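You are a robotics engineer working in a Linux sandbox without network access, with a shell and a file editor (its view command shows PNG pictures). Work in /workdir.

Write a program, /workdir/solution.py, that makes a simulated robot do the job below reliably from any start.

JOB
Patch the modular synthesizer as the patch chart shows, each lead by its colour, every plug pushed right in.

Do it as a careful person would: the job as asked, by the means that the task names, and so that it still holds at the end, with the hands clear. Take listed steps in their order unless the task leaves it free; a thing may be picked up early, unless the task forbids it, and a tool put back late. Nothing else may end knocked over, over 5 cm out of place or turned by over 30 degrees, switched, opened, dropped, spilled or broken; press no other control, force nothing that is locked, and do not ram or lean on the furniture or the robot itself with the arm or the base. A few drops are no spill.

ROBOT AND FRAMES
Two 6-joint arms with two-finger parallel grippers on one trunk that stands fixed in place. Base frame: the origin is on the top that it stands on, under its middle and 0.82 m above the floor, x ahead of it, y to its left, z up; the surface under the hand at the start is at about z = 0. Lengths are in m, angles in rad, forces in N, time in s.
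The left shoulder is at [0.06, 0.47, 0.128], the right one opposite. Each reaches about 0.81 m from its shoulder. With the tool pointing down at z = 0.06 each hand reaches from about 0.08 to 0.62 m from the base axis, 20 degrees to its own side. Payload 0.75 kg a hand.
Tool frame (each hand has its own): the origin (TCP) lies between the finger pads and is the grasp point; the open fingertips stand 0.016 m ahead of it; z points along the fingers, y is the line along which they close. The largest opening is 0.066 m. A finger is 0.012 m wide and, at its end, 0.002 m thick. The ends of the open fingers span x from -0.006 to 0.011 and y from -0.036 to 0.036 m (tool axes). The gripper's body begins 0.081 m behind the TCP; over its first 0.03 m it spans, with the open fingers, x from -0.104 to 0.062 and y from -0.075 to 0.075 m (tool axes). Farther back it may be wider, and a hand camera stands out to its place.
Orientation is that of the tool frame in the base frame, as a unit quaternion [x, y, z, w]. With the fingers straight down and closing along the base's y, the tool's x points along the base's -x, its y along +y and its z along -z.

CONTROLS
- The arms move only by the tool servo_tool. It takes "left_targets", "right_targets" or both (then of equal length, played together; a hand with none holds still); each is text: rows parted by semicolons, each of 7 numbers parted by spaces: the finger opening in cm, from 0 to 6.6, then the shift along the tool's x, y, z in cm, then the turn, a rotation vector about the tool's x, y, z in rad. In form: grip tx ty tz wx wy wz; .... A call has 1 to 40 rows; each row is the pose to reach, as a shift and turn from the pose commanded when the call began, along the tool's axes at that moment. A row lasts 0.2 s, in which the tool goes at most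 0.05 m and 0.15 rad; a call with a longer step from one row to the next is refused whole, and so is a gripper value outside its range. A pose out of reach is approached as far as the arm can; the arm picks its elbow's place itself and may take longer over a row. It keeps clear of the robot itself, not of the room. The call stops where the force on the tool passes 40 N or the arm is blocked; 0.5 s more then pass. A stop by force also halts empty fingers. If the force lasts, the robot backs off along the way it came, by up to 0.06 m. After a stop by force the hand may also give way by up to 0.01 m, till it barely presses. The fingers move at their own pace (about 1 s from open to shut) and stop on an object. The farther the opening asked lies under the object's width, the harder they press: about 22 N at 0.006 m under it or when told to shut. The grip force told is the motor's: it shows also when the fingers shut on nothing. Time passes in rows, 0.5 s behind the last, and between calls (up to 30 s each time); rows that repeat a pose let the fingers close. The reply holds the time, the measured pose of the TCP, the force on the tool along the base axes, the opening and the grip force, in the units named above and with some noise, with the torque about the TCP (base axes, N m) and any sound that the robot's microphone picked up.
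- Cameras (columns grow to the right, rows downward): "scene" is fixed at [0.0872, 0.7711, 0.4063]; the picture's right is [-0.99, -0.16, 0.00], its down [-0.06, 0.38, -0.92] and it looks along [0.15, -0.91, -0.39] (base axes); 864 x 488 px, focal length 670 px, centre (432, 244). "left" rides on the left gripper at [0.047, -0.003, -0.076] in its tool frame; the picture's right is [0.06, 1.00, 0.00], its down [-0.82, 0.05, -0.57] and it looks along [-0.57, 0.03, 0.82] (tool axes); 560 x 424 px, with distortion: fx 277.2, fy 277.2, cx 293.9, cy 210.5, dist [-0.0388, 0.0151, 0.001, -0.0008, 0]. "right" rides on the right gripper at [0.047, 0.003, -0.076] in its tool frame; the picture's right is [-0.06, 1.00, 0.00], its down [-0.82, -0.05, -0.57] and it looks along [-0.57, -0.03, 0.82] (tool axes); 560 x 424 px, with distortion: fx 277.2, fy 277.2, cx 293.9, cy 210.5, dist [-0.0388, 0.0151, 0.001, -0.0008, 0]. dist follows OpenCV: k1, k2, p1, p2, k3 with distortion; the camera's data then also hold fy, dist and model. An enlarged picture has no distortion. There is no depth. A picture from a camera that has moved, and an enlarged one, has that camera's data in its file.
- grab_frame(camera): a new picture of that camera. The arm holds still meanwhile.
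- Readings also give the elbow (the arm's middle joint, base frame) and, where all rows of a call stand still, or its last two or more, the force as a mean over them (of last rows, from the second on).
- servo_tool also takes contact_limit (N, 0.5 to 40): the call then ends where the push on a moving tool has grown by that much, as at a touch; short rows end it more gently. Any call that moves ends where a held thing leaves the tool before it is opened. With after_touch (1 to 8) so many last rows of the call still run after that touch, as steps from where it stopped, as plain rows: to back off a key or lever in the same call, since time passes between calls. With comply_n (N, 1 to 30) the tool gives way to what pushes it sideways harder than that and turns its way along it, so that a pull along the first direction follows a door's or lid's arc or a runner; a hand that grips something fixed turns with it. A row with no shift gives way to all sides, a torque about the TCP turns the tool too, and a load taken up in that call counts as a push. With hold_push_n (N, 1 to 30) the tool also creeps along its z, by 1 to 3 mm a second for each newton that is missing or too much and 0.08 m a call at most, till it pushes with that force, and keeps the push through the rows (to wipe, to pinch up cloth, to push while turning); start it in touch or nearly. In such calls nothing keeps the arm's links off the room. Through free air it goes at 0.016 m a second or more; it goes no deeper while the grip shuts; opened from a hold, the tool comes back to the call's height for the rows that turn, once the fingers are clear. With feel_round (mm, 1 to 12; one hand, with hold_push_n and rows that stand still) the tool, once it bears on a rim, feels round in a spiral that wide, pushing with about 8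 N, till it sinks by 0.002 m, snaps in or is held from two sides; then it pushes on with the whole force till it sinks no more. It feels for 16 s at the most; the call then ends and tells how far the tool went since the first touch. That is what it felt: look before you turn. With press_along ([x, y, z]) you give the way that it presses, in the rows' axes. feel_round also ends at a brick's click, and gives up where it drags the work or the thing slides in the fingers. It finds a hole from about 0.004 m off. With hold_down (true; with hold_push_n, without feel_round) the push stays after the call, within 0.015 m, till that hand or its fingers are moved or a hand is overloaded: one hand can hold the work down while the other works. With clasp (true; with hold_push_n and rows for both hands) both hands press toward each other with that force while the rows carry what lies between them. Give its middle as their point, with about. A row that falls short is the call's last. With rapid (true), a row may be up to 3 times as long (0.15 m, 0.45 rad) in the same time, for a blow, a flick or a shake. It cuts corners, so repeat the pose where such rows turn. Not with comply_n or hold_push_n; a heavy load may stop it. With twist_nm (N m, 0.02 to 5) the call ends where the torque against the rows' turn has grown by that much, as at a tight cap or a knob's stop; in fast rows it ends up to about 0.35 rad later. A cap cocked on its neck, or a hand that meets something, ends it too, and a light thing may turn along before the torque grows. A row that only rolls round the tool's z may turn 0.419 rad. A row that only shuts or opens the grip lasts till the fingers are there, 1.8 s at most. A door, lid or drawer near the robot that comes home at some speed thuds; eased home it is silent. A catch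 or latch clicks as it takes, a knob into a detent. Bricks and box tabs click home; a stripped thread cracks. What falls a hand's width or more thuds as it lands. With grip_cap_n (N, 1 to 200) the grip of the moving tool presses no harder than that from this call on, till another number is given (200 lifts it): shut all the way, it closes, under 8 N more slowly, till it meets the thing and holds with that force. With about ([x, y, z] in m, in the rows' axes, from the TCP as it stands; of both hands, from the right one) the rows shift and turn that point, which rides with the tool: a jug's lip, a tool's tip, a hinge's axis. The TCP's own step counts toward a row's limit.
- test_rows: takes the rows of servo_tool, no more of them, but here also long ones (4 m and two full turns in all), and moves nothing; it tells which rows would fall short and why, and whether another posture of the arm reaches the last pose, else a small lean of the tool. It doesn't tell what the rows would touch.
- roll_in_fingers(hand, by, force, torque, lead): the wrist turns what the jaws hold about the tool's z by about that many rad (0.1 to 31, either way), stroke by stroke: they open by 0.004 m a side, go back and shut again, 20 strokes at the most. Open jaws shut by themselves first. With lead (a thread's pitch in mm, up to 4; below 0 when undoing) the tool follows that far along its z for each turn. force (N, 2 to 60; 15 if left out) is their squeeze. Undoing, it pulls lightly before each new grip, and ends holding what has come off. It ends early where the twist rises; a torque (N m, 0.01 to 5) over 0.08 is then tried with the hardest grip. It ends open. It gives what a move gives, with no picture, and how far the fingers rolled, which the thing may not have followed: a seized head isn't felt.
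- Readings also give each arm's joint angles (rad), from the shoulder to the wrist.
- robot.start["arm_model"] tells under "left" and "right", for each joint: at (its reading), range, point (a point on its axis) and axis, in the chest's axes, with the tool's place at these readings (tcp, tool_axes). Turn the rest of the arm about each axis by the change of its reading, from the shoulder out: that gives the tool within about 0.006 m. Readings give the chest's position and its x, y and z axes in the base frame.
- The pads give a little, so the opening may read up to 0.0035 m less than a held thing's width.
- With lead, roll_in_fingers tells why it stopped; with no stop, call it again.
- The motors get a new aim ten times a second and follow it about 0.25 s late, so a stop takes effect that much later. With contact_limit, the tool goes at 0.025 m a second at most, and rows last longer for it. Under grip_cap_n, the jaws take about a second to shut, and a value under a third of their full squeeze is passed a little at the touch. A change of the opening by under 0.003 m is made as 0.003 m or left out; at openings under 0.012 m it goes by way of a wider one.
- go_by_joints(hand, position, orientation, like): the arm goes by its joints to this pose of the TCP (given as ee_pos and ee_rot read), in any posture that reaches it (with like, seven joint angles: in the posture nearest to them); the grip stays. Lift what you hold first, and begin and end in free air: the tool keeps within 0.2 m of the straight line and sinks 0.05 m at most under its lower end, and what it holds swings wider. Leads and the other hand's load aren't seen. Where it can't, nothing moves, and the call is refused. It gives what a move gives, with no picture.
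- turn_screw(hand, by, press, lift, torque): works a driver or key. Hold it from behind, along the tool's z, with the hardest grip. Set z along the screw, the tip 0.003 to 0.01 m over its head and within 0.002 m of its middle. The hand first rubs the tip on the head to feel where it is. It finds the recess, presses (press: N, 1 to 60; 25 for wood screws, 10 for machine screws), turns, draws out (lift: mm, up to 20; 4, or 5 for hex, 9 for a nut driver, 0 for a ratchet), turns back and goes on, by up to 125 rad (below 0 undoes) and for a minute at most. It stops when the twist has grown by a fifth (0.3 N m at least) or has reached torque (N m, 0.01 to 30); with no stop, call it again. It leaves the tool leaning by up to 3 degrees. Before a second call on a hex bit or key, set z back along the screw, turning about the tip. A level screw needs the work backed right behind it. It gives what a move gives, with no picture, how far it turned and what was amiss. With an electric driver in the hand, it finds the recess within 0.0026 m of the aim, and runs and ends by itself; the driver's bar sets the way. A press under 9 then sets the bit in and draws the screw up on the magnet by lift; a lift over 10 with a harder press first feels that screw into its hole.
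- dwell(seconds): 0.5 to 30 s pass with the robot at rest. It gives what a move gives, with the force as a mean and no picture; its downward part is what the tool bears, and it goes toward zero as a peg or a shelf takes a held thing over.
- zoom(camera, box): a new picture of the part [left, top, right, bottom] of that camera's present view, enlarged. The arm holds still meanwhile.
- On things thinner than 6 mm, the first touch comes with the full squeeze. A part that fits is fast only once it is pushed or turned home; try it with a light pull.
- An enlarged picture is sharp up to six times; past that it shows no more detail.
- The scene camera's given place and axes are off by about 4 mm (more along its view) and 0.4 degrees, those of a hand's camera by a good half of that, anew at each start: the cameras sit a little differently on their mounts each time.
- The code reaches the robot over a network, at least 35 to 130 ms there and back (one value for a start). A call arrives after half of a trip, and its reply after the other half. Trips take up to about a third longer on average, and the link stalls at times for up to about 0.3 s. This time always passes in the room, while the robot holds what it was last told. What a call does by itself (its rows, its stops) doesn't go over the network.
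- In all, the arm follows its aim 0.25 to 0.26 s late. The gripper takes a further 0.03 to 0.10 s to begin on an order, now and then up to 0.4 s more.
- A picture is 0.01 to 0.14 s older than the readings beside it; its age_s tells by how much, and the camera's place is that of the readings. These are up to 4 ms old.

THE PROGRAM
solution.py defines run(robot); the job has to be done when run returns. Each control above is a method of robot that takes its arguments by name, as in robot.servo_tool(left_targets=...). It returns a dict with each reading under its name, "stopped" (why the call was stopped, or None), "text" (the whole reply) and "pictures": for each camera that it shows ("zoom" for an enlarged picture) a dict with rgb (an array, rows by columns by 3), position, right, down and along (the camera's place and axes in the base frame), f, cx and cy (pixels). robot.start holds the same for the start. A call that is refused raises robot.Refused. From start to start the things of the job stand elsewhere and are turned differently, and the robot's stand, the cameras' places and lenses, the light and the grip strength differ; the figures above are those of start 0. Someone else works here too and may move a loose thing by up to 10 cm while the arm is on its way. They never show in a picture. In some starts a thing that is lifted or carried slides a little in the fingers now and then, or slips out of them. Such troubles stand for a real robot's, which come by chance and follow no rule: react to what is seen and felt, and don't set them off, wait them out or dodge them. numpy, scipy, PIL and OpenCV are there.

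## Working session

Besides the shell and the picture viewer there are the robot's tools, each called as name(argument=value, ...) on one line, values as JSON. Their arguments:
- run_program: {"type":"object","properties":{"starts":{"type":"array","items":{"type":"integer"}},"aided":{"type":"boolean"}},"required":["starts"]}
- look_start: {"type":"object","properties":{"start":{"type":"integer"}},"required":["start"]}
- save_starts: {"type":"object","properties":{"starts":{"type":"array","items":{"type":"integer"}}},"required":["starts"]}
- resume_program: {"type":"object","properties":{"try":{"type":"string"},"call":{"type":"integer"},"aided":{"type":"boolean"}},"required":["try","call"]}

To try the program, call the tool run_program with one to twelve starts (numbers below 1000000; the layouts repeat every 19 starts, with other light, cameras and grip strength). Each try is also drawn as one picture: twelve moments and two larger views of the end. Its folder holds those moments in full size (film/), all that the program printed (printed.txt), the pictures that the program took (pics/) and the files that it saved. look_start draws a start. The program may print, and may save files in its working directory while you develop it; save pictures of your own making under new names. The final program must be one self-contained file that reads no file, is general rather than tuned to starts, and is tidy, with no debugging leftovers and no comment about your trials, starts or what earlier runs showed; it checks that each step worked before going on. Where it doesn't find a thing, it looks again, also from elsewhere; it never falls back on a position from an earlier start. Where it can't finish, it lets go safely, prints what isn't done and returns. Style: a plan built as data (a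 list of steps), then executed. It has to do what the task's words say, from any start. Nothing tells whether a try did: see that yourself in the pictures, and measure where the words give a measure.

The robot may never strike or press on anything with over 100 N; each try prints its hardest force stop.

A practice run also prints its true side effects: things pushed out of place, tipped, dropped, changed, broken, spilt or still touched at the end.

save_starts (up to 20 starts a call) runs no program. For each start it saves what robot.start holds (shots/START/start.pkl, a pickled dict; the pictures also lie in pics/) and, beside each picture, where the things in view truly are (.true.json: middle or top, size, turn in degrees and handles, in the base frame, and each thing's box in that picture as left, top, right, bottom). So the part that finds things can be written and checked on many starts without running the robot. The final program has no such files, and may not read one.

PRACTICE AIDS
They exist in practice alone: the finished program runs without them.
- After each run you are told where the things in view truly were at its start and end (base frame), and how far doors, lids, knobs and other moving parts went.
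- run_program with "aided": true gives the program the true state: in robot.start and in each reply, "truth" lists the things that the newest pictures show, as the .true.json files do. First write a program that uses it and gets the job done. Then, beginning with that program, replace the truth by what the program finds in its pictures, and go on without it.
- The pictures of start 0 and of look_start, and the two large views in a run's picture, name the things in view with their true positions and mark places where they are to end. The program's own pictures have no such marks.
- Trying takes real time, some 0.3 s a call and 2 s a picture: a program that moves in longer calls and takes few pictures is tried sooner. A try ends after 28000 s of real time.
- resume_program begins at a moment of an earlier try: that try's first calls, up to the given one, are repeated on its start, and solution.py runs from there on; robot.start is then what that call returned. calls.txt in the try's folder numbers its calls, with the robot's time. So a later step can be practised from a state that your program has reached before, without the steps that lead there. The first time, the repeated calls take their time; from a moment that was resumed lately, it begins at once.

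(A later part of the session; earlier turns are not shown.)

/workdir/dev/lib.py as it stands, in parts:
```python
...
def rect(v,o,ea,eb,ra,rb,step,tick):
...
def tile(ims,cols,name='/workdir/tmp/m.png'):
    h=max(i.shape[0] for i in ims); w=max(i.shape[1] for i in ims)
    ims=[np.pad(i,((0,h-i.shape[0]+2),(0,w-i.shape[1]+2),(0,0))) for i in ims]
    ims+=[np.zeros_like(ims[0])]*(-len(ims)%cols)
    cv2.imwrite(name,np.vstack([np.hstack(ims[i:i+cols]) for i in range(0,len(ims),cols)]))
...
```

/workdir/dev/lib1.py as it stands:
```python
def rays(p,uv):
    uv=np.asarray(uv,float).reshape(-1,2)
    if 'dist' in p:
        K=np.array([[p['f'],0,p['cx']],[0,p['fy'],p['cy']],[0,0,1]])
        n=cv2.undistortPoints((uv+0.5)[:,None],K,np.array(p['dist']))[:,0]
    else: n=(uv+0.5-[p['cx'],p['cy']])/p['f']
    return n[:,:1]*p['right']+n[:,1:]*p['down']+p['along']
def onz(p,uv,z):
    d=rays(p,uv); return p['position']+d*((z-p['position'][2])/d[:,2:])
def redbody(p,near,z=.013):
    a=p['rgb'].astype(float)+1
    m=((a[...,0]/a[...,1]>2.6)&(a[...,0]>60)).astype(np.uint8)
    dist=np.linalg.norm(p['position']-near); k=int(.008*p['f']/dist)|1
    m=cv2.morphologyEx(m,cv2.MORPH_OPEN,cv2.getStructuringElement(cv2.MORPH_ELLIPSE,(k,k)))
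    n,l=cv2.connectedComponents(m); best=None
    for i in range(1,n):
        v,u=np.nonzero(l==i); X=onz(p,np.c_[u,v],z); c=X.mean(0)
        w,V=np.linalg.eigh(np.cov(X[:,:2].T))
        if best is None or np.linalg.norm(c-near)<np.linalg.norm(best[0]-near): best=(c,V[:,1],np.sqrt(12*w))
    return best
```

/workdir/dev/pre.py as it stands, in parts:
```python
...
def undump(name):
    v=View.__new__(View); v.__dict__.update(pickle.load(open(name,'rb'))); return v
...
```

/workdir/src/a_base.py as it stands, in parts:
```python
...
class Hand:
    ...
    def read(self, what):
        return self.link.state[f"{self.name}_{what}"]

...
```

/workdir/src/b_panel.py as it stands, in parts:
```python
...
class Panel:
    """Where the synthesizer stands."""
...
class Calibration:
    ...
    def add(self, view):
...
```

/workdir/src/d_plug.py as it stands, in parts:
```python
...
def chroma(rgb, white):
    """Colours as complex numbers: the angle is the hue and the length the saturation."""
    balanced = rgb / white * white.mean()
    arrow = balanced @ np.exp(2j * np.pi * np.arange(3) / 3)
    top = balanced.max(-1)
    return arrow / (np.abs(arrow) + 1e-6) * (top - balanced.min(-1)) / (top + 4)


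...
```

```bash
cd /workdir; for f in pre calib mech e11 lib showfit mont; do echo "#### $f"; cat dev/$f.py; done
```

```text
#### pre


import pickle, sys, time, os
np.set_printoptions(precision=4, suppress=True, linewidth=170)
_log=None
def say(*w):
    global _log
    if _log is None: _log=open('log.txt','w')
    print(*w,file=_log,flush=True)
def dump(name,view):
    d={k:v for k,v in view.__dict__.items() if k!='hand'}; d['handname']=view.hand.name if hasattr(view,'hand') else 'scene'
    if hasattr(view,'hand'): d['errors']=view.hand.chain.errors.copy()
    pickle.dump(d,open(name+'.pkl','wb')); cv2.imwrite(name+'.png',view.rgb[:,:,::-1])
def undump(name):
    v=View.__new__(View); v.__dict__.update(pickle.load(open(name,'rb'))); return v
def scene(link,name,point=None,w=100):
    sc=View(link.robot.start['pictures']['scene']) if not hasattr(link,'sc') else link.sc
    if point is None: v=View(link.call('grab_frame',camera='scene')['pictures']['scene'])
    else:
        u=np.clip(sc.project(np.array(point)),[w,w*.56],[864-w,488-w*.56]); v=View(link.call('zoom',camera='scene',box=[int(x) for x in (u[0]-w,u[1]-w*.56,u[0]+w,u[1]+w*.56)])['pictures']['zoom'])
    dump(name,v); return v
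#### calib
def extra(r):
    return [l for l in r['text'].split('\n') if not any(l.startswith(k) for k in ('t:','left_','right_','chest','left joints','right joints'))]
def park(hand):
    side=np.sign(hand.chain.shoulder[1])
    hand.move(np.array([.3,side*.42,.25]),tool_axes(np.pi))
def calibrate(link,hands,n=8):
    cal=Calibration(hands); L,R=hands['left'],hands['right']
    park(L)
    for h in ('right','left'):
        hand=hands[h]
        if cal.panel is None:
            hand.move(np.array([.24,-.1,.26]),tool_axes(np.pi,.25)); v=hand.look(); say(cal.add(v),cal.panel.stand)
        qs=cal.viewpoints(hand,n)
        for i,q in enumerate(qs):
            p,rot=hand.chain.true_pose(q); st=hand.move(p,rot); err=hand.pose()[0]-p; v=hand.look()
            ok=cal.add(v); say(h,i,np.round(q,1),st,'moveerr',np.round(err*1000,1),ok,cal.panel.stand,np.round(cal.worst.max(),1))
        say(np.round(hand.chain.errors*1000,1)); say(np.round(hand.lead.T*1000,1))
        park(hand)
    pickle.dump(({h:hands[h].chain.errors for h in HANDS},cal.panel.stand),open('cal.pkl','wb'))
    return cal
def load_cal(hands,f):
    e,st=pickle.load(open(f,'rb'))
    for h in HANDS: hands[h].chain.errors=e[h]
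    return Panel(*st)
#### mech
PAD=np.array([.0033,0,.0115])
def frame_of(axis):
    y=unit(np.cross(axis,[1,0,0]) if abs(axis[1])>.9 else np.array([0,1.,0])-axis[1]*axis)
    return np.c_[np.cross(y,axis),y,axis]
def hold_at(beta,behind):
    a=np.array([np.sin(beta),0,np.cos(beta)]); return PAD+a*behind,a
def grasp_pose(plug,hold,roll):
    rot=frame_of(plug[1])@turn([0,0,roll])@frame_of(hold[1]).T
    return plug[0]-rot@hold[0],rot
def truth(link,col):
    return [(t['centre'],t.get('yaw'),t.get('tilt')) for t in link.state.get('truth',[]) if t['name']==col+' plug']
def plan_regrasp(X,Y,hold,S,toward,beta=.44):
    rng=np.random.default_rng(1); best=None
    up=hold_at(beta,.0115); pin=hold_at(-np.pi/2,-.0085)
    for _ in range(6000):
        plug=(S,unit(rng.normal(size=3))); r0,r1=rng.uniform(-np.pi,np.pi,2)
        P=[grasp_pose(plug,hold,r0),grasp_pose(plug,up,r0),grasp_pose(plug,pin,r1)]
        if max(p[1][2,2] for p in P)>0: continue
        qs=[h.chain.true_joints(*p) for h,p in zip((X,X,Y),P)]
        room=min(h.chain.room(q) for h,q in zip((X,X,Y),qs))
        if room<.15 or np.abs(qs[0]-qs[1]).max()>1.5: continue
        gap=min(gripper(.024).gap(p,gripper(.024),P[2]) for p in P[:2])
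        if gap<.004: continue
        wr=min(norm(h.chain.links(q)[2][4][:2]) for h,q in zip((X,X,Y),qs))
        if wr<.2: continue
        cost=sum(p[1][2,2] for p in P)+.5*plug[1]@toward+.1*np.abs(qs[0]-X.joints()).sum()
        if best is None or cost<best[0]: best=(cost,plug,P,qs,gap,up,pin)
    return best
def shoot(link,name,hands,point,w=.07):
    for h in hands:
        v=h.look(point,w); v.guess=point; dump(f'{name}_{h.name}',v)
def setup(robot,calf):
    link=Link(robot); hands={h:Hand(link,h) for h in HANDS}
    L,R=hands['left'],hands['right']; L.other,R.other=R,L
    L.white,R.white=np.array([153,140,105.]),np.array([152.5,144.6,111.4])
    return link,hands,L,R,load_cal(hands,calf)
BLUE=.65*np.exp(-1j*np.radians(136))
def desc(h):
    return f"{np.round(h[0]*1000,1)} {np.round(np.degrees([np.arctan2(h[1][0],h[1][2]),h[1][1]]),1)}"
def both(name,hands,guess,col=BLUE,w=.07):
    vs=[h.look(middle_of(guess),w) for h in hands]
    pl,q=fit_plug(vs,col,guess,(.004,.1),.005); pl,q=fit_plug(vs,col,pl,(.004,.1))
    for v in vs: v.fit=pl; dump(f'{name}_{v.hand.name}',v)
    holds=[to_tool((v.tcp,v.tool_axes),pl) for v in vs]
    say(name,pl[0],np.round(pl[1],3),np.round(q,2),[desc(h) for h in holds]); return pl,holds
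#### e11
def run(robot):
    link,hands,L,R,panel=setup(robot,'/workdir/runs/010_start0/cal.pkl'); yaw=panel.stand[2]
    R.move(np.array([.3,-.25,.25]),tool_axes(np.pi))
    plug=(panel.world(np.array([-.0063,.2045-.011,.013-PANEL_Z])),-panel.axes[:,1])
    hold=hold_at(np.pi/2,.0125); rot=tool_axes(yaw-np.pi/2); p=plug[0]-rot@hold[0]
    L.grip=.03; L.move(p+[0,0,.1],rot); L.move(p+[0,0,.02],rot); L.move(p+[0,0,.006],rot)
    L.move(p,rot,pace=.003); L.settle(p,rot,.0006)
    L.set_grip(0.0); L.move(p+[0,0,.1],rot)
    S=np.array([.28,.08,.19])
    cost,plug,P,qs,gap,up,pin=plan_regrasp(L,R,hold,S,np.array([0,1.,0]))
    L.move(*P[0]); L.settle(*P[0],.002); L.rest()
    R.grip=.024; back=(P[2][0]-.04*P[2][1][:,2],P[2][1])
    R.move(back[0]-.04*back[1][:,2],back[1]); R.move(*back)
    def aim(pl,hold,rot):
        rot=turn(np.cross(rot@hold[1],pl[1]))@rot; return pl[0]-rot@hold[0],rot
    pl,_=both('c',[L,R],to_world(L.pose(),hold)); g=aim(pl,pin,P[2][1])
    R.move(*g,pace=.01); R.settle(*g,.0007,PAD); R.rest(); R.set_grip(0.0); say('w',R.read('width'))
    L.set_grip(.024)
    sw=turn_of(P[0][1].T@P[1][1]); path=[]; up=hold_at(.44,.012)
    for s in np.linspace(0,1,14)[1:]:
        r=P[0][1]@turn(sw*s); c=pl[0]-.012*pl[1]; path.append(L.chain.true_joints(c-r@PAD,r))
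    L.follow(path); pl,_=both('g',[L,R],pl); g=aim(pl,up,P[1][1]); L.settle(*g,.0005,PAD); L.rest()
    L.set_grip(0.0); say('w',L.read('width'))
    R.set_grip(.024); R.move(*back); pl,(up,_)=both('i',[L,R],pl)
    R.move(np.array([.3,-.2,.25]),tool_axes(np.pi))
    jack=panel.jack((1,2)); home=(jack,-UP); p,rot=aim(home,up,tool_axes(np.pi/2,-.44))
    L.move(p+[0,0,.08],rot); L.move(p+[0,0,.02],rot)
    B=tool_axes(-np.pi/2,-.55); cam,ax=R.camera_at(np.zeros(3),B); R.grip=.066
    R.move(jack+[0,0,.02]-ax@unit([0,-.35,1])*.2-cam,B); R.rest()
    pl,(up,_)=both('j',[L,R],to_world(L.pose(),up)); p,rot=aim(home,up,rot)
    def st(tag):
        sh=to_world(L.pose(),up)
        say(tag,'sh',np.round((sh[0]-jack)*1000,1),np.round(sh[1][:2],3),'F',link.state.get('left_mean force',L.read('contact_force')),'t',link.state['t'])
    L.move(p+[0,0,.016],rot,pace=.003); L.settle(p+[0,0,.016],rot,[.0004,.0004,.001],up[0]); st('hover')
    L.move(p+[0,0,.009],rot,pace=.002); st('in')
    K=np.array([200,215,230,70,60,10.]); side=np.zeros(3); pad=up[0]-.012*up[1]
    for i,F in enumerate([0,0,2,4,6,8,10,12,14,16,18,20]):
        h=max(to_world(L.pose(),up)[0][2]-jack[2]-.003,0); q=L.chain.true_joints(p+[0,0,h],rot)
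        J=L.chain.jacobian(q,up[0]); cmd=q+L.lead[:,0]+L.lead[:,1]*L.way+J.T@(side-F*UP)/K
        L.servo([L.chain.read_pose(cmd)]*3); st(f'F {F} side {np.round(side,1)}')
        now,rr=L.pose(); e=now+rr@pad-p-rot@pad; side[:2]-=600*e[:2]
        if i in (2,5,7,9,11): both(f'l{i}',[L,R],to_world(L.pose(),up))
    q=L.joints(); L.servo([L.chain.read_pose(q+L.lead[:,0])]*3); st('relax'); both('m',[L,R],to_world(L.pose(),up))
    L.set_grip(.02); both('n',[L,R],home)
    p,rot=L.pose(); L.move(p-.04*rot[:,2],rot); both('o',[L,R],home); scene(link,'o_scene',jack+[0,.05,.04],140)
#### lib
import glob,os
for _f in sorted(glob.glob('/workdir/src/*.py')): exec(open(_f).read().replace('__name__','"x"'))
exec(open('/workdir/dev/pre.py').read())
say=print
def lastrun(): return sorted(glob.glob('/workdir/runs/0*'))[-1]
def rect(v,o,ea,eb,ra,rb,step,tick):
    a=np.arange(ra[0],ra[1],step); b=np.arange(rb[0],rb[1],step)
    im=v.sample(v.rgb,o+a[None,:,None]*ea+b[:,None,None]*eb)[:,:,::-1].copy()
    im=(255*(im/255.)**.6).astype(np.uint8); ov=im.copy()
    for k in range(int(np.ceil(ra[0]/tick)),int(ra[1]/tick)+1):
        x=int(round((k*tick-ra[0])/step)); cv2.line(ov,(x,0),(x,len(b)),(0,255,255) if k==0 else (255,255,0),1); cv2.putText(im,f'{k*tick*1000:.0f}',(x+1,12),0,.35,(0,0,255),1)
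    for k in range(int(np.ceil(rb[0]/tick)),int(rb[1]/tick)+1):
        y=int(round((k*tick-rb[0])/step)); cv2.line(ov,(0,y),(len(a),y),(0,255,255) if k==0 else (255,255,0),1); cv2.putText(im,f'{k*tick*1000:.0f}',(1,y-1),0,.35,(0,0,255),1)
    return cv2.addWeighted(im,.75,ov,.25,0)
def tile(ims,cols,name='/workdir/tmp/m.png'):
    h=max(i.shape[0] for i in ims); w=max(i.shape[1] for i in ims)
    ims=[np.pad(i,((0,h-i.shape[0]+2),(0,w-i.shape[1]+2),(0,0))) for i in ims]
    ims+=[np.zeros_like(ims[0])]*(-len(ims)%cols)
    cv2.imwrite(name,np.vstack([np.hstack(ims[i:i+cols]) for i in range(0,len(ims),cols)]))
def draw_plug(v,plug,im=None,col=(0,255,255)):
    im=(255*(v.rgb[:,:,::-1]/255.)**.7).astype(np.uint8) if im is None else im
    pts,w=outline(plug,v.place); seen=in_sight(v,pts)
    for u,s in zip(v.project(pts),seen): cv2.circle(im,tuple((u*16).astype(int)),20,col if s else (0,0,255),-1,cv2.LINE_AA,4)
    a,b=v.project(np.array([plug[0],plug[0]+PIN*plug[1]])); cv2.line(im,tuple((a*16).astype(int)),tuple((b*16).astype(int)),(0,255,0),1,cv2.LINE_AA,4)
    return im
def white_of(v,P):
    px=[v.sample(v.rgb.astype(np.float32),(P.jack(k)+np.array([[[0,.012,0],[0,-.012,0]]])))[0] for k in P.rings(v)]
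    return np.median(np.vstack(px),0)
#### showfit
exec(open('/workdir/dev/lib.py').read())
cols=int(sys.argv[1]); w=int(sys.argv[2]); ims=[]
for f in sys.argv[3:]:
    v=undump(f.replace('.png','.pkl'))
    im=draw_plug(v,v.fit) if getattr(v,'fit',None) is not None else v.rgb[:,:,::-1].copy()
    im=cv2.resize(im,(w,im.shape[0]*w//im.shape[1]),interpolation=cv2.INTER_AREA); cv2.putText(im,os.path.basename(f)[:-4],(3,14),0,.5,(255,255,255),1); ims.append(im)
tile(ims,cols)
#### mont
import sys, cv2, numpy as np
def mont(files,cols,out,w=560,h=424,gamma=1.0):
    ims=[]
    for f in files:
        im=cv2.imread(f) if isinstance(f,str) else f
        s=min(w/im.shape[1],h/im.shape[0]); im=cv2.resize(im,None,fx=s,fy=s,interpolation=cv2.INTER_AREA if s<1 else cv2.INTER_CUBIC)
        c=np.zeros((h,w,3),np.uint8); c[:im.shape[0],:im.shape[1]]=im[:h,:w]
        if gamma!=1: c=(255*(c/255.)**gamma).astype(np.uint8)
        if isinstance(f,str): cv2.putText(c,f.split('/')[-1][:-4],(4,14),0,.5,(255,255,255),1)
        ims.append(c)
    while len(ims)%cols: ims.append(np.zeros((h,w,3),np.uint8))
    cv2.imwrite(out,np.vstack([np.hstack(ims[i:i+cols]) for i in range(0,len(ims),cols)]))
if __name__=='__main__':
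    a=sys.argv[1:]; cols=int(a[0]); w=int(a[1])
    mont(a[2:],cols,'/workdir/tmp/m.png',w,int(w*424/560),0.8)
```

```bash
cd /workdir; python3 - <<'E'
import json,glob
for i in range(19):
    th={}
    for f in sorted(glob.glob(f'shots/{i}/pics/000_*.true.json')):
        d=json.load(open(f))
        for t in d['things']:
            th[t['name']]=t
    if i==0:
        for k,t in th.items(): print(k,{a:b for a,b in t.items() if a not in('name','box')})
    s=[t for k,t in th.items() if 'synth' in k and 'jack' not in k]
    c=[t for k,t in th.items() if 'chart' in k]
    print(i,len(th),[(t.get('centre'),t.get('yaw')) for t in s][:1],[(t.get('centre'),t.get('yaw'),t.get('size')) for t in c][:1])
E
```

```text
red patch lead {'centre': [0.176, 0.257, 0.01], 'corners': [[0.158, 0.315, 0.01], [0.159, 0.183, 0.013], [0.203, 0.186, 0.013], [0.189, 0.314, 0.01]], 'top_z': 0.013}
red plug {'centre': [0.205, 0.165, 0.013], 'size': [0.01, 0.01, 0.047], 'yaw': 59.0, 'tilt': 90, 'foot_top_z': [0.008, 0.018]}
yellow patch lead {'centre': [0.219, -0.338, 0.01], 'corners': [[0.192, -0.268, 0.013], [0.206, -0.394, 0.01], [0.24, -0.393, 0.01], [0.236, -0.264, 0.013]], 'top_z': 0.013}
yellow plug {'centre': [0.19, -0.246, 0.013], 'size': [0.01, 0.01, 0.047], 'yaw': 110.0, 'tilt': 90, 'foot_top_z': [0.008, 0.018]}
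blue patch lead {'centre': [0.268, 0.264, 0.01], 'corners': [[0.248, 0.317, 0.01], [0.251, 0.19, 0.013], [0.295, 0.193, 0.013], [0.281, 0.32, 0.01]], 'top_z': 0.013}
blue plug {'centre': [0.297, 0.172, 0.013], 'size': [0.01, 0.01, 0.047], 'yaw': 52.0, 'tilt': 90, 'foot_top_z': [0.008, 0.018]}
green patch lead {'centre': [0.311, -0.332, 0.01], 'corners': [[0.283, -0.261, 0.013], [0.298, -0.388, 0.01], [0.328, -0.388, 0.01], [0.327, -0.258, 0.013]], 'top_z': 0.013}
green plug {'centre': [0.326, -0.236, 0.013], 'size': [0.01, 0.01, 0.047], 'yaw': 106.0, 'tilt': 90, 'foot_top_z': [0.008, 0.018]}
purple patch lead {'centre': [0.36, 0.27, 0.01], 'corners': [[0.341, 0.328, 0.01], [0.343, 0.196, 0.013], [0.387, 0.2, 0.013], [0.369, 0.329, 0.01]], 'top_z': 0.013}
purple plug {'centre': [0.388, 0.178, 0.013], 'size': [0.01, 0.01, 0.047], 'yaw': 143.0, 'tilt': 90, 'foot_top_z': [0.008, 0.018]}
orange patch lead {'centre': [0.402, -0.325, 0.01], 'corners': [[0.375, -0.254, 0.013], [0.39, -0.381, 0.01], [0.424, -0.38, 0.01], [0.419, -0.251, 0.013]], 'top_z': 0.013}
orange plug {'centre': [0.374, -0.233, 0.013], 'size': [0.01, 0.01, 0.047], 'yaw': 110.0, 'tilt': 90, 'foot_top_z': [0.008, 0.018]}
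0 12 [] []
1 11 [([0.286, -0.105, 0.037], -88.0)] []
2 11 [] []
3 11 [] []
4 12 [] []
5 11 [] []
6 11 [] []
7 11 [] []
8 12 [] []
9 11 [] []
10 11 [] []
11 12 [] []
12 12 [] []
13 11 [] []
14 11 [] []
15 11 [] []
16 11 [] []
17 11 [] []
18 11 [] []
```

View /workdir/start0/pics/000_scene.png

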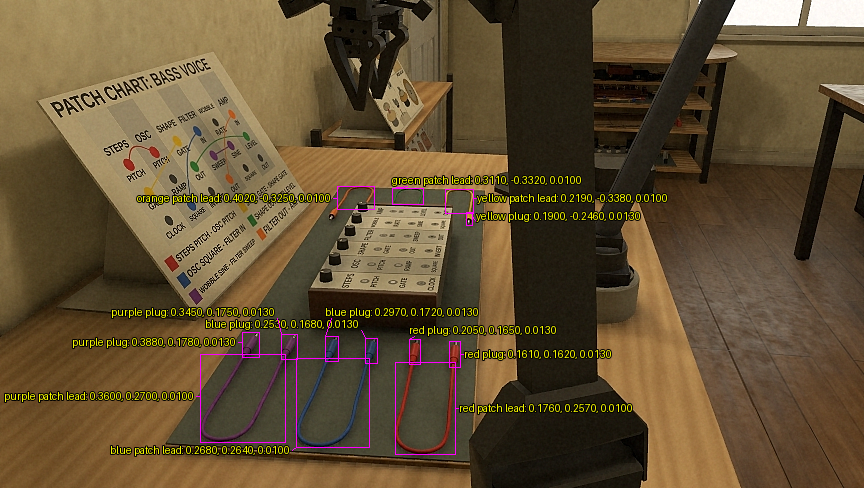

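```bash
cd /workdir; python3 - <<'E'
import json,glob,numpy as np
np.set_printoptions(precision=3,suppress=True,linewidth=200)
for i in range(19):
    pl={}
    for f in sorted(glob.glob(f'shots/{i}/pics/000_*.true.json')):
        for t in json.load(open(f))['things']:
            if t['name'].endswith('plug'): pl.setdefault(t['name'][:-5],set()).add(tuple(t['centre'][:2]))
    print(i,{k:sorted(v) for k,v in pl.items() if k in('red','yellow','purple','orange')})
E
sed -n 1,30p dev/an2.py; cat dev/e12.py
```

```text
0 {'red': [(0.161, 0.162), (0.205, 0.165)], 'yellow': [(0.19, -0.246)], 'purple': [(0.345, 0.175), (0.388, 0.178)], 'orange': [(0.374, -0.233)]}
1 {'yellow': [(0.195, -0.314), (0.239, -0.312)], 'purple': [(0.362, 0.103), (0.406, 0.104)], 'orange': [(0.379, -0.306), (0.423, -0.304)]}
2 {'red': [(0.189, 0.216), (0.233, 0.216)], 'yellow': [(0.192, -0.193), (0.236, -0.193)], 'purple': [(0.373, 0.218), (0.417, 0.218)]}
3 {'red': [(0.204, 0.099), (0.248, 0.1)], 'yellow': [(0.205, -0.31), (0.249, -0.309)], 'purple': [(0.388, 0.1), (0.432, 0.1)]}
4 {'red': [(0.276, 0.095)], 'yellow': [(0.231, -0.314), (0.275, -0.314)], 'purple': [(0.416, 0.095), (0.46, 0.094)], 'orange': [(0.415, -0.315)]}
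5 {'red': [(0.215, 0.156), (0.259, 0.159)], 'yellow': [(0.243, -0.252), (0.287, -0.249)], 'purple': [(0.399, 0.169), (0.443, 0.172)]}
6 {'red': [(0.238, 0.144), (0.282, 0.143)], 'yellow': [(0.233, -0.265), (0.277, -0.266)], 'purple': [(0.422, 0.142), (0.466, 0.141)]}
7 {'red': [(0.24, 0.039), (0.284, 0.039)], 'yellow': [(0.238, -0.37), (0.282, -0.371)], 'purple': [(0.424, 0.038), (0.468, 0.038)]}
8 {'red': [(0.228, 0.109)], 'yellow': [(0.217, -0.3), (0.261, -0.301)], 'purple': [(0.412, 0.104), (0.456, 0.102)], 'orange': [(0.401, -0.305)]}
9 {'red': [(0.178, 0.17), (0.222, 0.171)], 'yellow': [(0.184, -0.239), (0.228, -0.238)], 'purple': [(0.362, 0.173), (0.406, 0.174)]}
10 {'red': [(0.182, 0.14), (0.226, 0.142)], 'yellow': [(0.198, -0.269), (0.242, -0.267)], 'purple': [(0.365, 0.147), (0.409, 0.149)]}
11 {'red': [(0.226, 0.037), (0.27, 0.037)], 'yellow': [(0.226, -0.372)], 'purple': [(0.41, 0.037), (0.454, 0.037)], 'orange': [(0.41, -0.372), (0.454, -0.372)]}
12 {'red': [(0.163, 0.148), (0.207, 0.15)], 'yellow': [(0.18, -0.261)], 'purple': [(0.347, 0.156), (0.391, 0.158)], 'orange': [(0.364, -0.253)]}
13 {'red': [(0.233, 0.132), (0.277, 0.132)], 'yellow': [(0.235, -0.277), (0.279, -0.277)], 'purple': [(0.417, 0.133), (0.461, 0.133)]}
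14 {'red': [(0.222, 0.141), (0.266, 0.142)], 'yellow': [(0.229, -0.268), (0.273, -0.267)], 'purple': [(0.406, 0.145), (0.45, 0.146)]}
15 {'red': [(0.171, 0.177), (0.215, 0.179)], 'yellow': [(0.197, -0.232), (0.241, -0.229)], 'purple': [(0.354, 0.188), (0.398, 0.191)]}
16 {'red': [(0.189, 0.141), (0.233, 0.141)], 'yellow': [(0.193, -0.268), (0.237, -0.268)], 'purple': [(0.373, 0.142), (0.417, 0.143)]}
17 {'red': [(0.239, 0.151), (0.282, 0.15)], 'yellow': [(0.224, -0.257), (0.268, -0.259)], 'purple': [(0.422, 0.145), (0.466, 0.143)]}
18 {'red': [(0.23, 0.163), (0.273, 0.165)], 'yellow': [(0.241, -0.245), (0.285, -0.244)], 'purple': [(0.413, 0.169), (0.457, 0.17)]}
exec(open('/workdir/dev/lib0.py').read()); exec(open('/workdir/dev/lib1.py').read()); exec(open('/workdir/dev/kin.py').read())
import sys; sys.path.insert(0,'/workdir/dev'); from mont import mont
def proj(p,X,pos=None,Rc=None):
    Rc=np.array([p['right'],p['down'],p['along']]).T if Rc is None else Rc
    pos=p['position'] if pos is None else pos
    d=(X-pos)@Rc; n=d[...,:2]/np.maximum(d[...,2:],1e-4)
    if 'dist' in p:
        k1,k2,p1,p2,k3=p['dist']; x,y=n[...,0],n[...,1]; r=np.minimum(x*x+y*y,3); g=1+r*(k1+r*(k2+r*k3))
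        n=np.stack([x*g+2*p1*x*y+p2*(r+2*x*x),y*g+p1*(r+2*y*y)+2*p2*x*y],-1)
    return n*p['f']+[p['cx']-.5,p['cy']-.5]
def ortho(p,o,ex,ey,w,h,res,**k):
    u,v=np.meshgrid(np.arange(w)-(w-1)/2,np.arange(h)-(h-1)/2)
    uv=proj(p,o+res*(u[...,None]*ex+v[...,None]*ey),**k).astype(np.float32)
    return cv2.remap(p['rgb'],uv[...,0],uv[...,1],cv2.INTER_LINEAR)
from scipy.optimize import least_squares
from scipy import ndimage as ndi
import json
PX,PY=0.048,0.034
def grid(px=PX,py=PY): return np.array([[(1-r)*py,(2.5-c)*px,0] for c in range(6) for r in range(3)])
def ringpeaks(g,res):
    g=cv2.GaussianBlur(g,(0,0),.0005/res); cs=[]
    for a in np.arange(16)*np.pi/8:
        sh=lambda r: cv2.warpAffine(g,np.array([[1,0,-r/res*np.cos(a)],[0,1,-r/res*np.sin(a)]]),g.shape[::-1])
        o,i=sh(.0070),sh(.0041); cs.append((o-i)/(o+20))
    cs=np.sort(cs,0); s=cs[0:3].mean(0)
    v,u=np.nonzero((s==ndi.maximum_filter(s,int(.012/res)))&(s>.09))
    return np.c_[u,v],s[v,u]
def refine(p,X,pos,Rc,Rw):
    a=np.arange(32)*np.pi/16; D=np.c_[np.cos(a),np.sin(a),0*a]@Rw.T; r=np.linspace(.0038,.0074,37)
    g=p['rgb'].astype(np.float32).mean(2)
def run(robot):
    link=Link(robot); hands={h:Hand(link,h) for h in HANDS}; L,R=hands['left'],hands['right']; L.other,R.other=R,L
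    park(R); rng=np.random.default_rng(0); data=[]; t=time.time()
    L.move(np.array([.3,.15,.2]),tool_axes(np.pi)); p0,r0=L.command
    while len(data)<260:
        p=np.array([rng.uniform(.05,.26),rng.uniform(-.2,.2),rng.uniform(.02,.3)]); rot=tool_axes(rng.uniform(-np.pi,np.pi),rng.uniform(-.6,.6),rng.uniform(-.6,.6))
        q=L.chain.read_joints(p,rot)
        if L.chain.room(q)<.1 or abs(q[5]-L.joints()[5])>2.8: continue
        row='6.6 '+' '.join(f'{x:.4f}' for x in np.r_[100*r0.T@(p-p0),turn_of(r0.T@rot)])
        r=robot.test_rows(left_targets=row); data.append((q,r['text']))
    pickle.dump(data,open('pole.pkl','wb')); say(time.time()-t, link.call('dwell',seconds=.5)['t'])
```

```bash
cd /workdir; python3 dev/mont.py 3 560 shots/{0,1,2,3,4,5}/pics/000_scene.png; ls runs/010_start0 runs/011_start0 runs/014_start0 | head -120; ls runs/005_start10 | head -50
```

```text
runs/010_start0:
cal.pkl
calls.txt
chart0.pkl
chart0.png
diag.pkl
diag.png
diagz.pkl
diagz.png
film
film.png
front.pkl
front.png
frontz.pkl
frontz.png
jraw.pkl
jraw.png
jz.pkl
jz.png
jzz.pkl
jzz.png
log.txt
pics
plug0.pkl
plug0.png
plug1.pkl
plug1.png
plug2.pkl
plug2.png
plug3.pkl
plug3.png
plug4.pkl
plug4.png
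plugraw0.pkl
plugraw0.png
plugraw1.pkl
plugraw1.png
plugraw2.pkl
plugraw2.png
plugraw3.pkl
plugraw3.png
plugraw4.pkl
plugraw4.png
printed.txt
side.pkl
side.png
sidez.pkl
sidez.png
solution.py
tipraw.pkl
tipraw.png
tipz.pkl
tipz.png

runs/011_start0:
a_left.pkl
a_left.png
b_left.pkl
b_left.png
c_left.pkl
c_left.png
c_right.pkl
c_right.png
c_scene.pkl
c_scene.png
calls.txt
d_left.pkl
d_left.png
d_right.pkl
d_right.png
e_left.pkl
e_left.png
e_right.pkl
e_right.png
f_left.pkl
f_left.png
f_right.pkl
f_right.png
film
film.png
g_left.pkl
g_left.png
g_right.pkl
g_right.png
g_scene.pkl
g_scene.png
h_left.pkl
h_left.png
h_right.pkl
h_right.png
i_left.pkl
i_left.png
i_right.pkl
i_right.png
j_left.pkl
j_left.png
j_rawL.pkl
j_rawL.png
j_rawR.pkl
j_rawR.png
j_right.pkl
j_right.png
j_scene.pkl
j_scene.png
log.txt
pics
printed.txt
solution.py

runs/014_start0:
c_left.pkl
c_left.png
c_right.pkl
c_right.png
calls.txt
film
film.png
g_left.pkl
g_left.png
g_right.pkl
calls.txt
film
film.png
left00.pkl
left00.png
left01.pkl
left01.png
left02.pkl
left02.png
left03.pkl
left03.png
left04.pkl
left04.png
left05.pkl
left05.png
left06.pkl
left06.png
left07.pkl
left07.png
left08.pkl
left08.png
left09.pkl
left09.png
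left10.pkl
left10.png
left11.pkl
left11.png
left12.pkl
left12.png
left13.pkl
left13.png
left14.pkl
left14.png
left15.pkl
left15.png
left16.pkl
left16.png
left17.pkl
left17.png
left18.pkl
left18.png
left19.pkl
left19.png
left20.pkl
left20.png
left21.pkl
left21.png
left22.pkl
left22.png
left23.pkl
```

View /workdir/tmp/m.png

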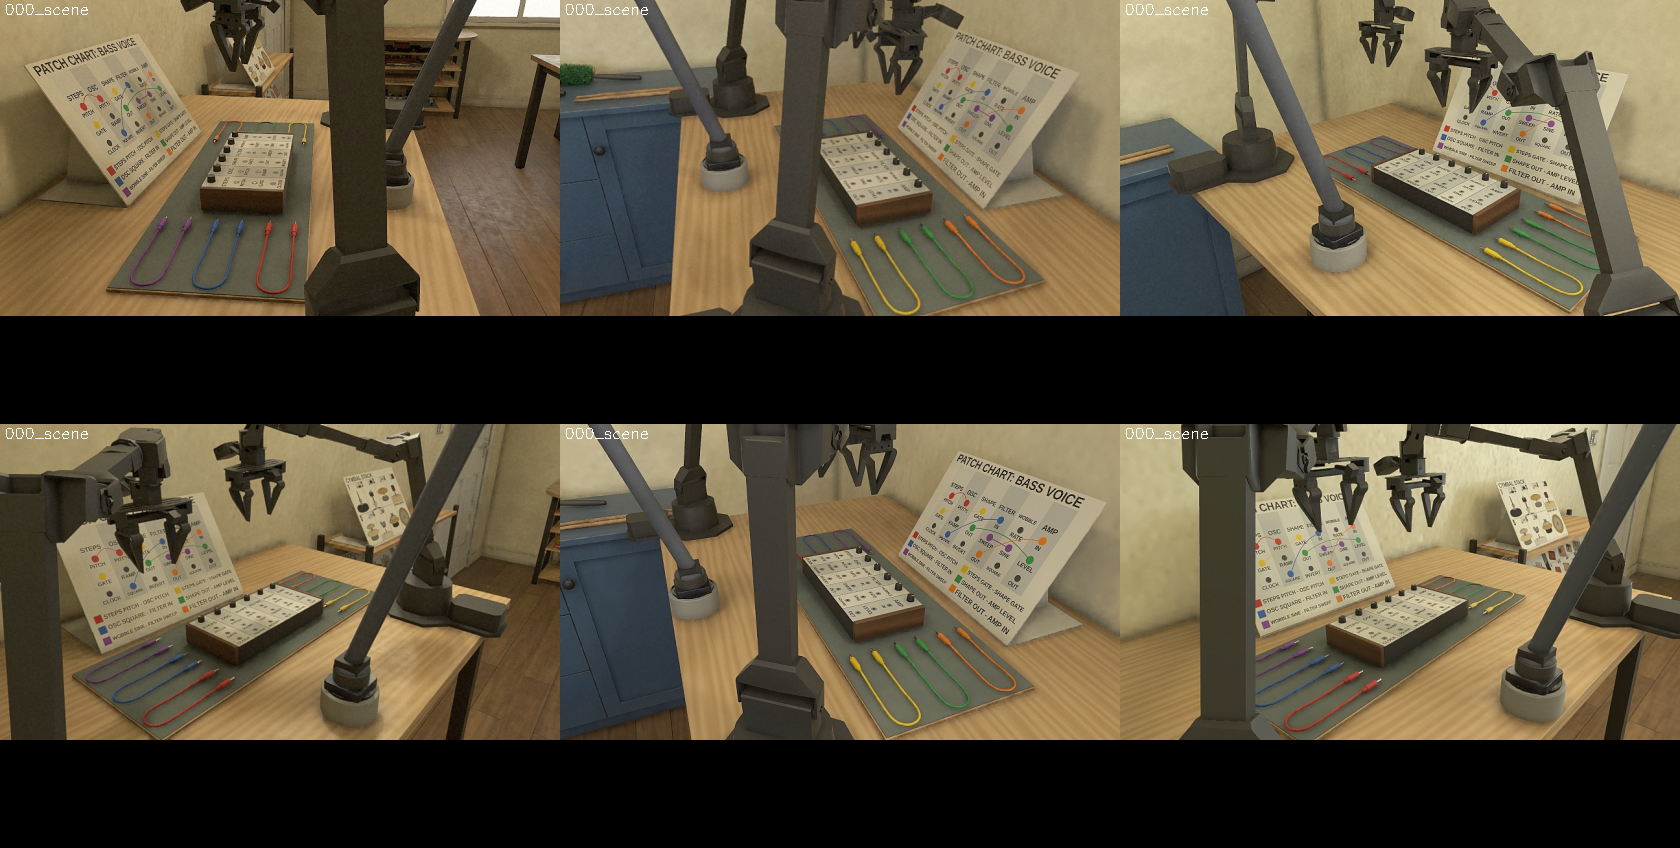

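View /workdir/runs/010_start0/chart0.png

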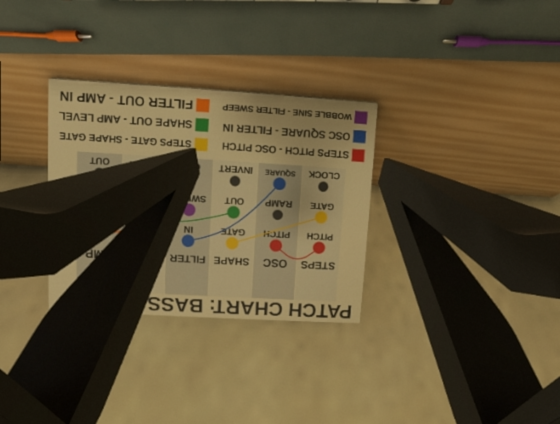

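```bash
cd /workdir; cat > tmp/t.py <<'E'
exec(open('/workdir/dev/lib.py').read())
e,st=pickle.load(open('runs/010_start0/cal.pkl','rb')); P=Panel(*st)
v=undump('runs/010_start0/jraw.pkl'); print(v.place,v.handname)
ims=[rect(v,P.centre+[0,0,z],-P.axes[:,1],-P.axes[:,0],(-.17,.17),(-.09,.09),.0004,.02) for z in (0,.012)]
tile(ims,1)
c=undump('runs/010_start0/chart0.pkl'); W=np.array([153,140,105.])
for n,(u,w) in dict(red=(319,247),yellow=(321,217),blue=(279,184),green=(233,212),purple=(190,210),orange=(203,105),dark=(323,187),paper=(300,280),wood=(480,110),mat=(300,30)).items():
    z=chroma(c.rgb[w-1:w+2,u-1:u+2].reshape(-1,3).mean(0),W); print(n,c.rgb[w,u],round(abs(z),2),round(np.degrees(np.angle(z))))
for n,(u,w) in dict(orange=(66,36),purple=(470,41)).items():
    z=chroma(c.rgb[w-1:w+2,u-1:u+2].reshape(-1,3).mean(0),W); print('plug',n,c.rgb[w,u],round(abs(z),2),round(np.degrees(np.angle(z))))
print(c.place,c.axes)
E
python3 tmp/t.py
```

```text
[0.205  0.0311 0.1984] left
red [145  42  27] 0.7 3
yellow [152 114  14] 0.84 48
blue [37 56 85] 0.68 -136
green [48 98 40] 0.53 130
purple [97 49 87] 0.56 -84
orange [168  77  14] 0.86 25
dark [43 38 28] 0.05 19
paper [155 140 104] 0.02 27
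wood [117  83  42] 0.46 33
mat [68 68 50] 0.08 168
plug orange [179  86  28] 0.75 22
plug purple [80 37 69] 0.57 -80
[ 0.2282 -0.0018  0.2932] [[-0.0546  0.4321  0.9002]
 [ 0.9981  0.0508  0.0362]
 [-0.0301  0.9004 -0.434 ]]
```

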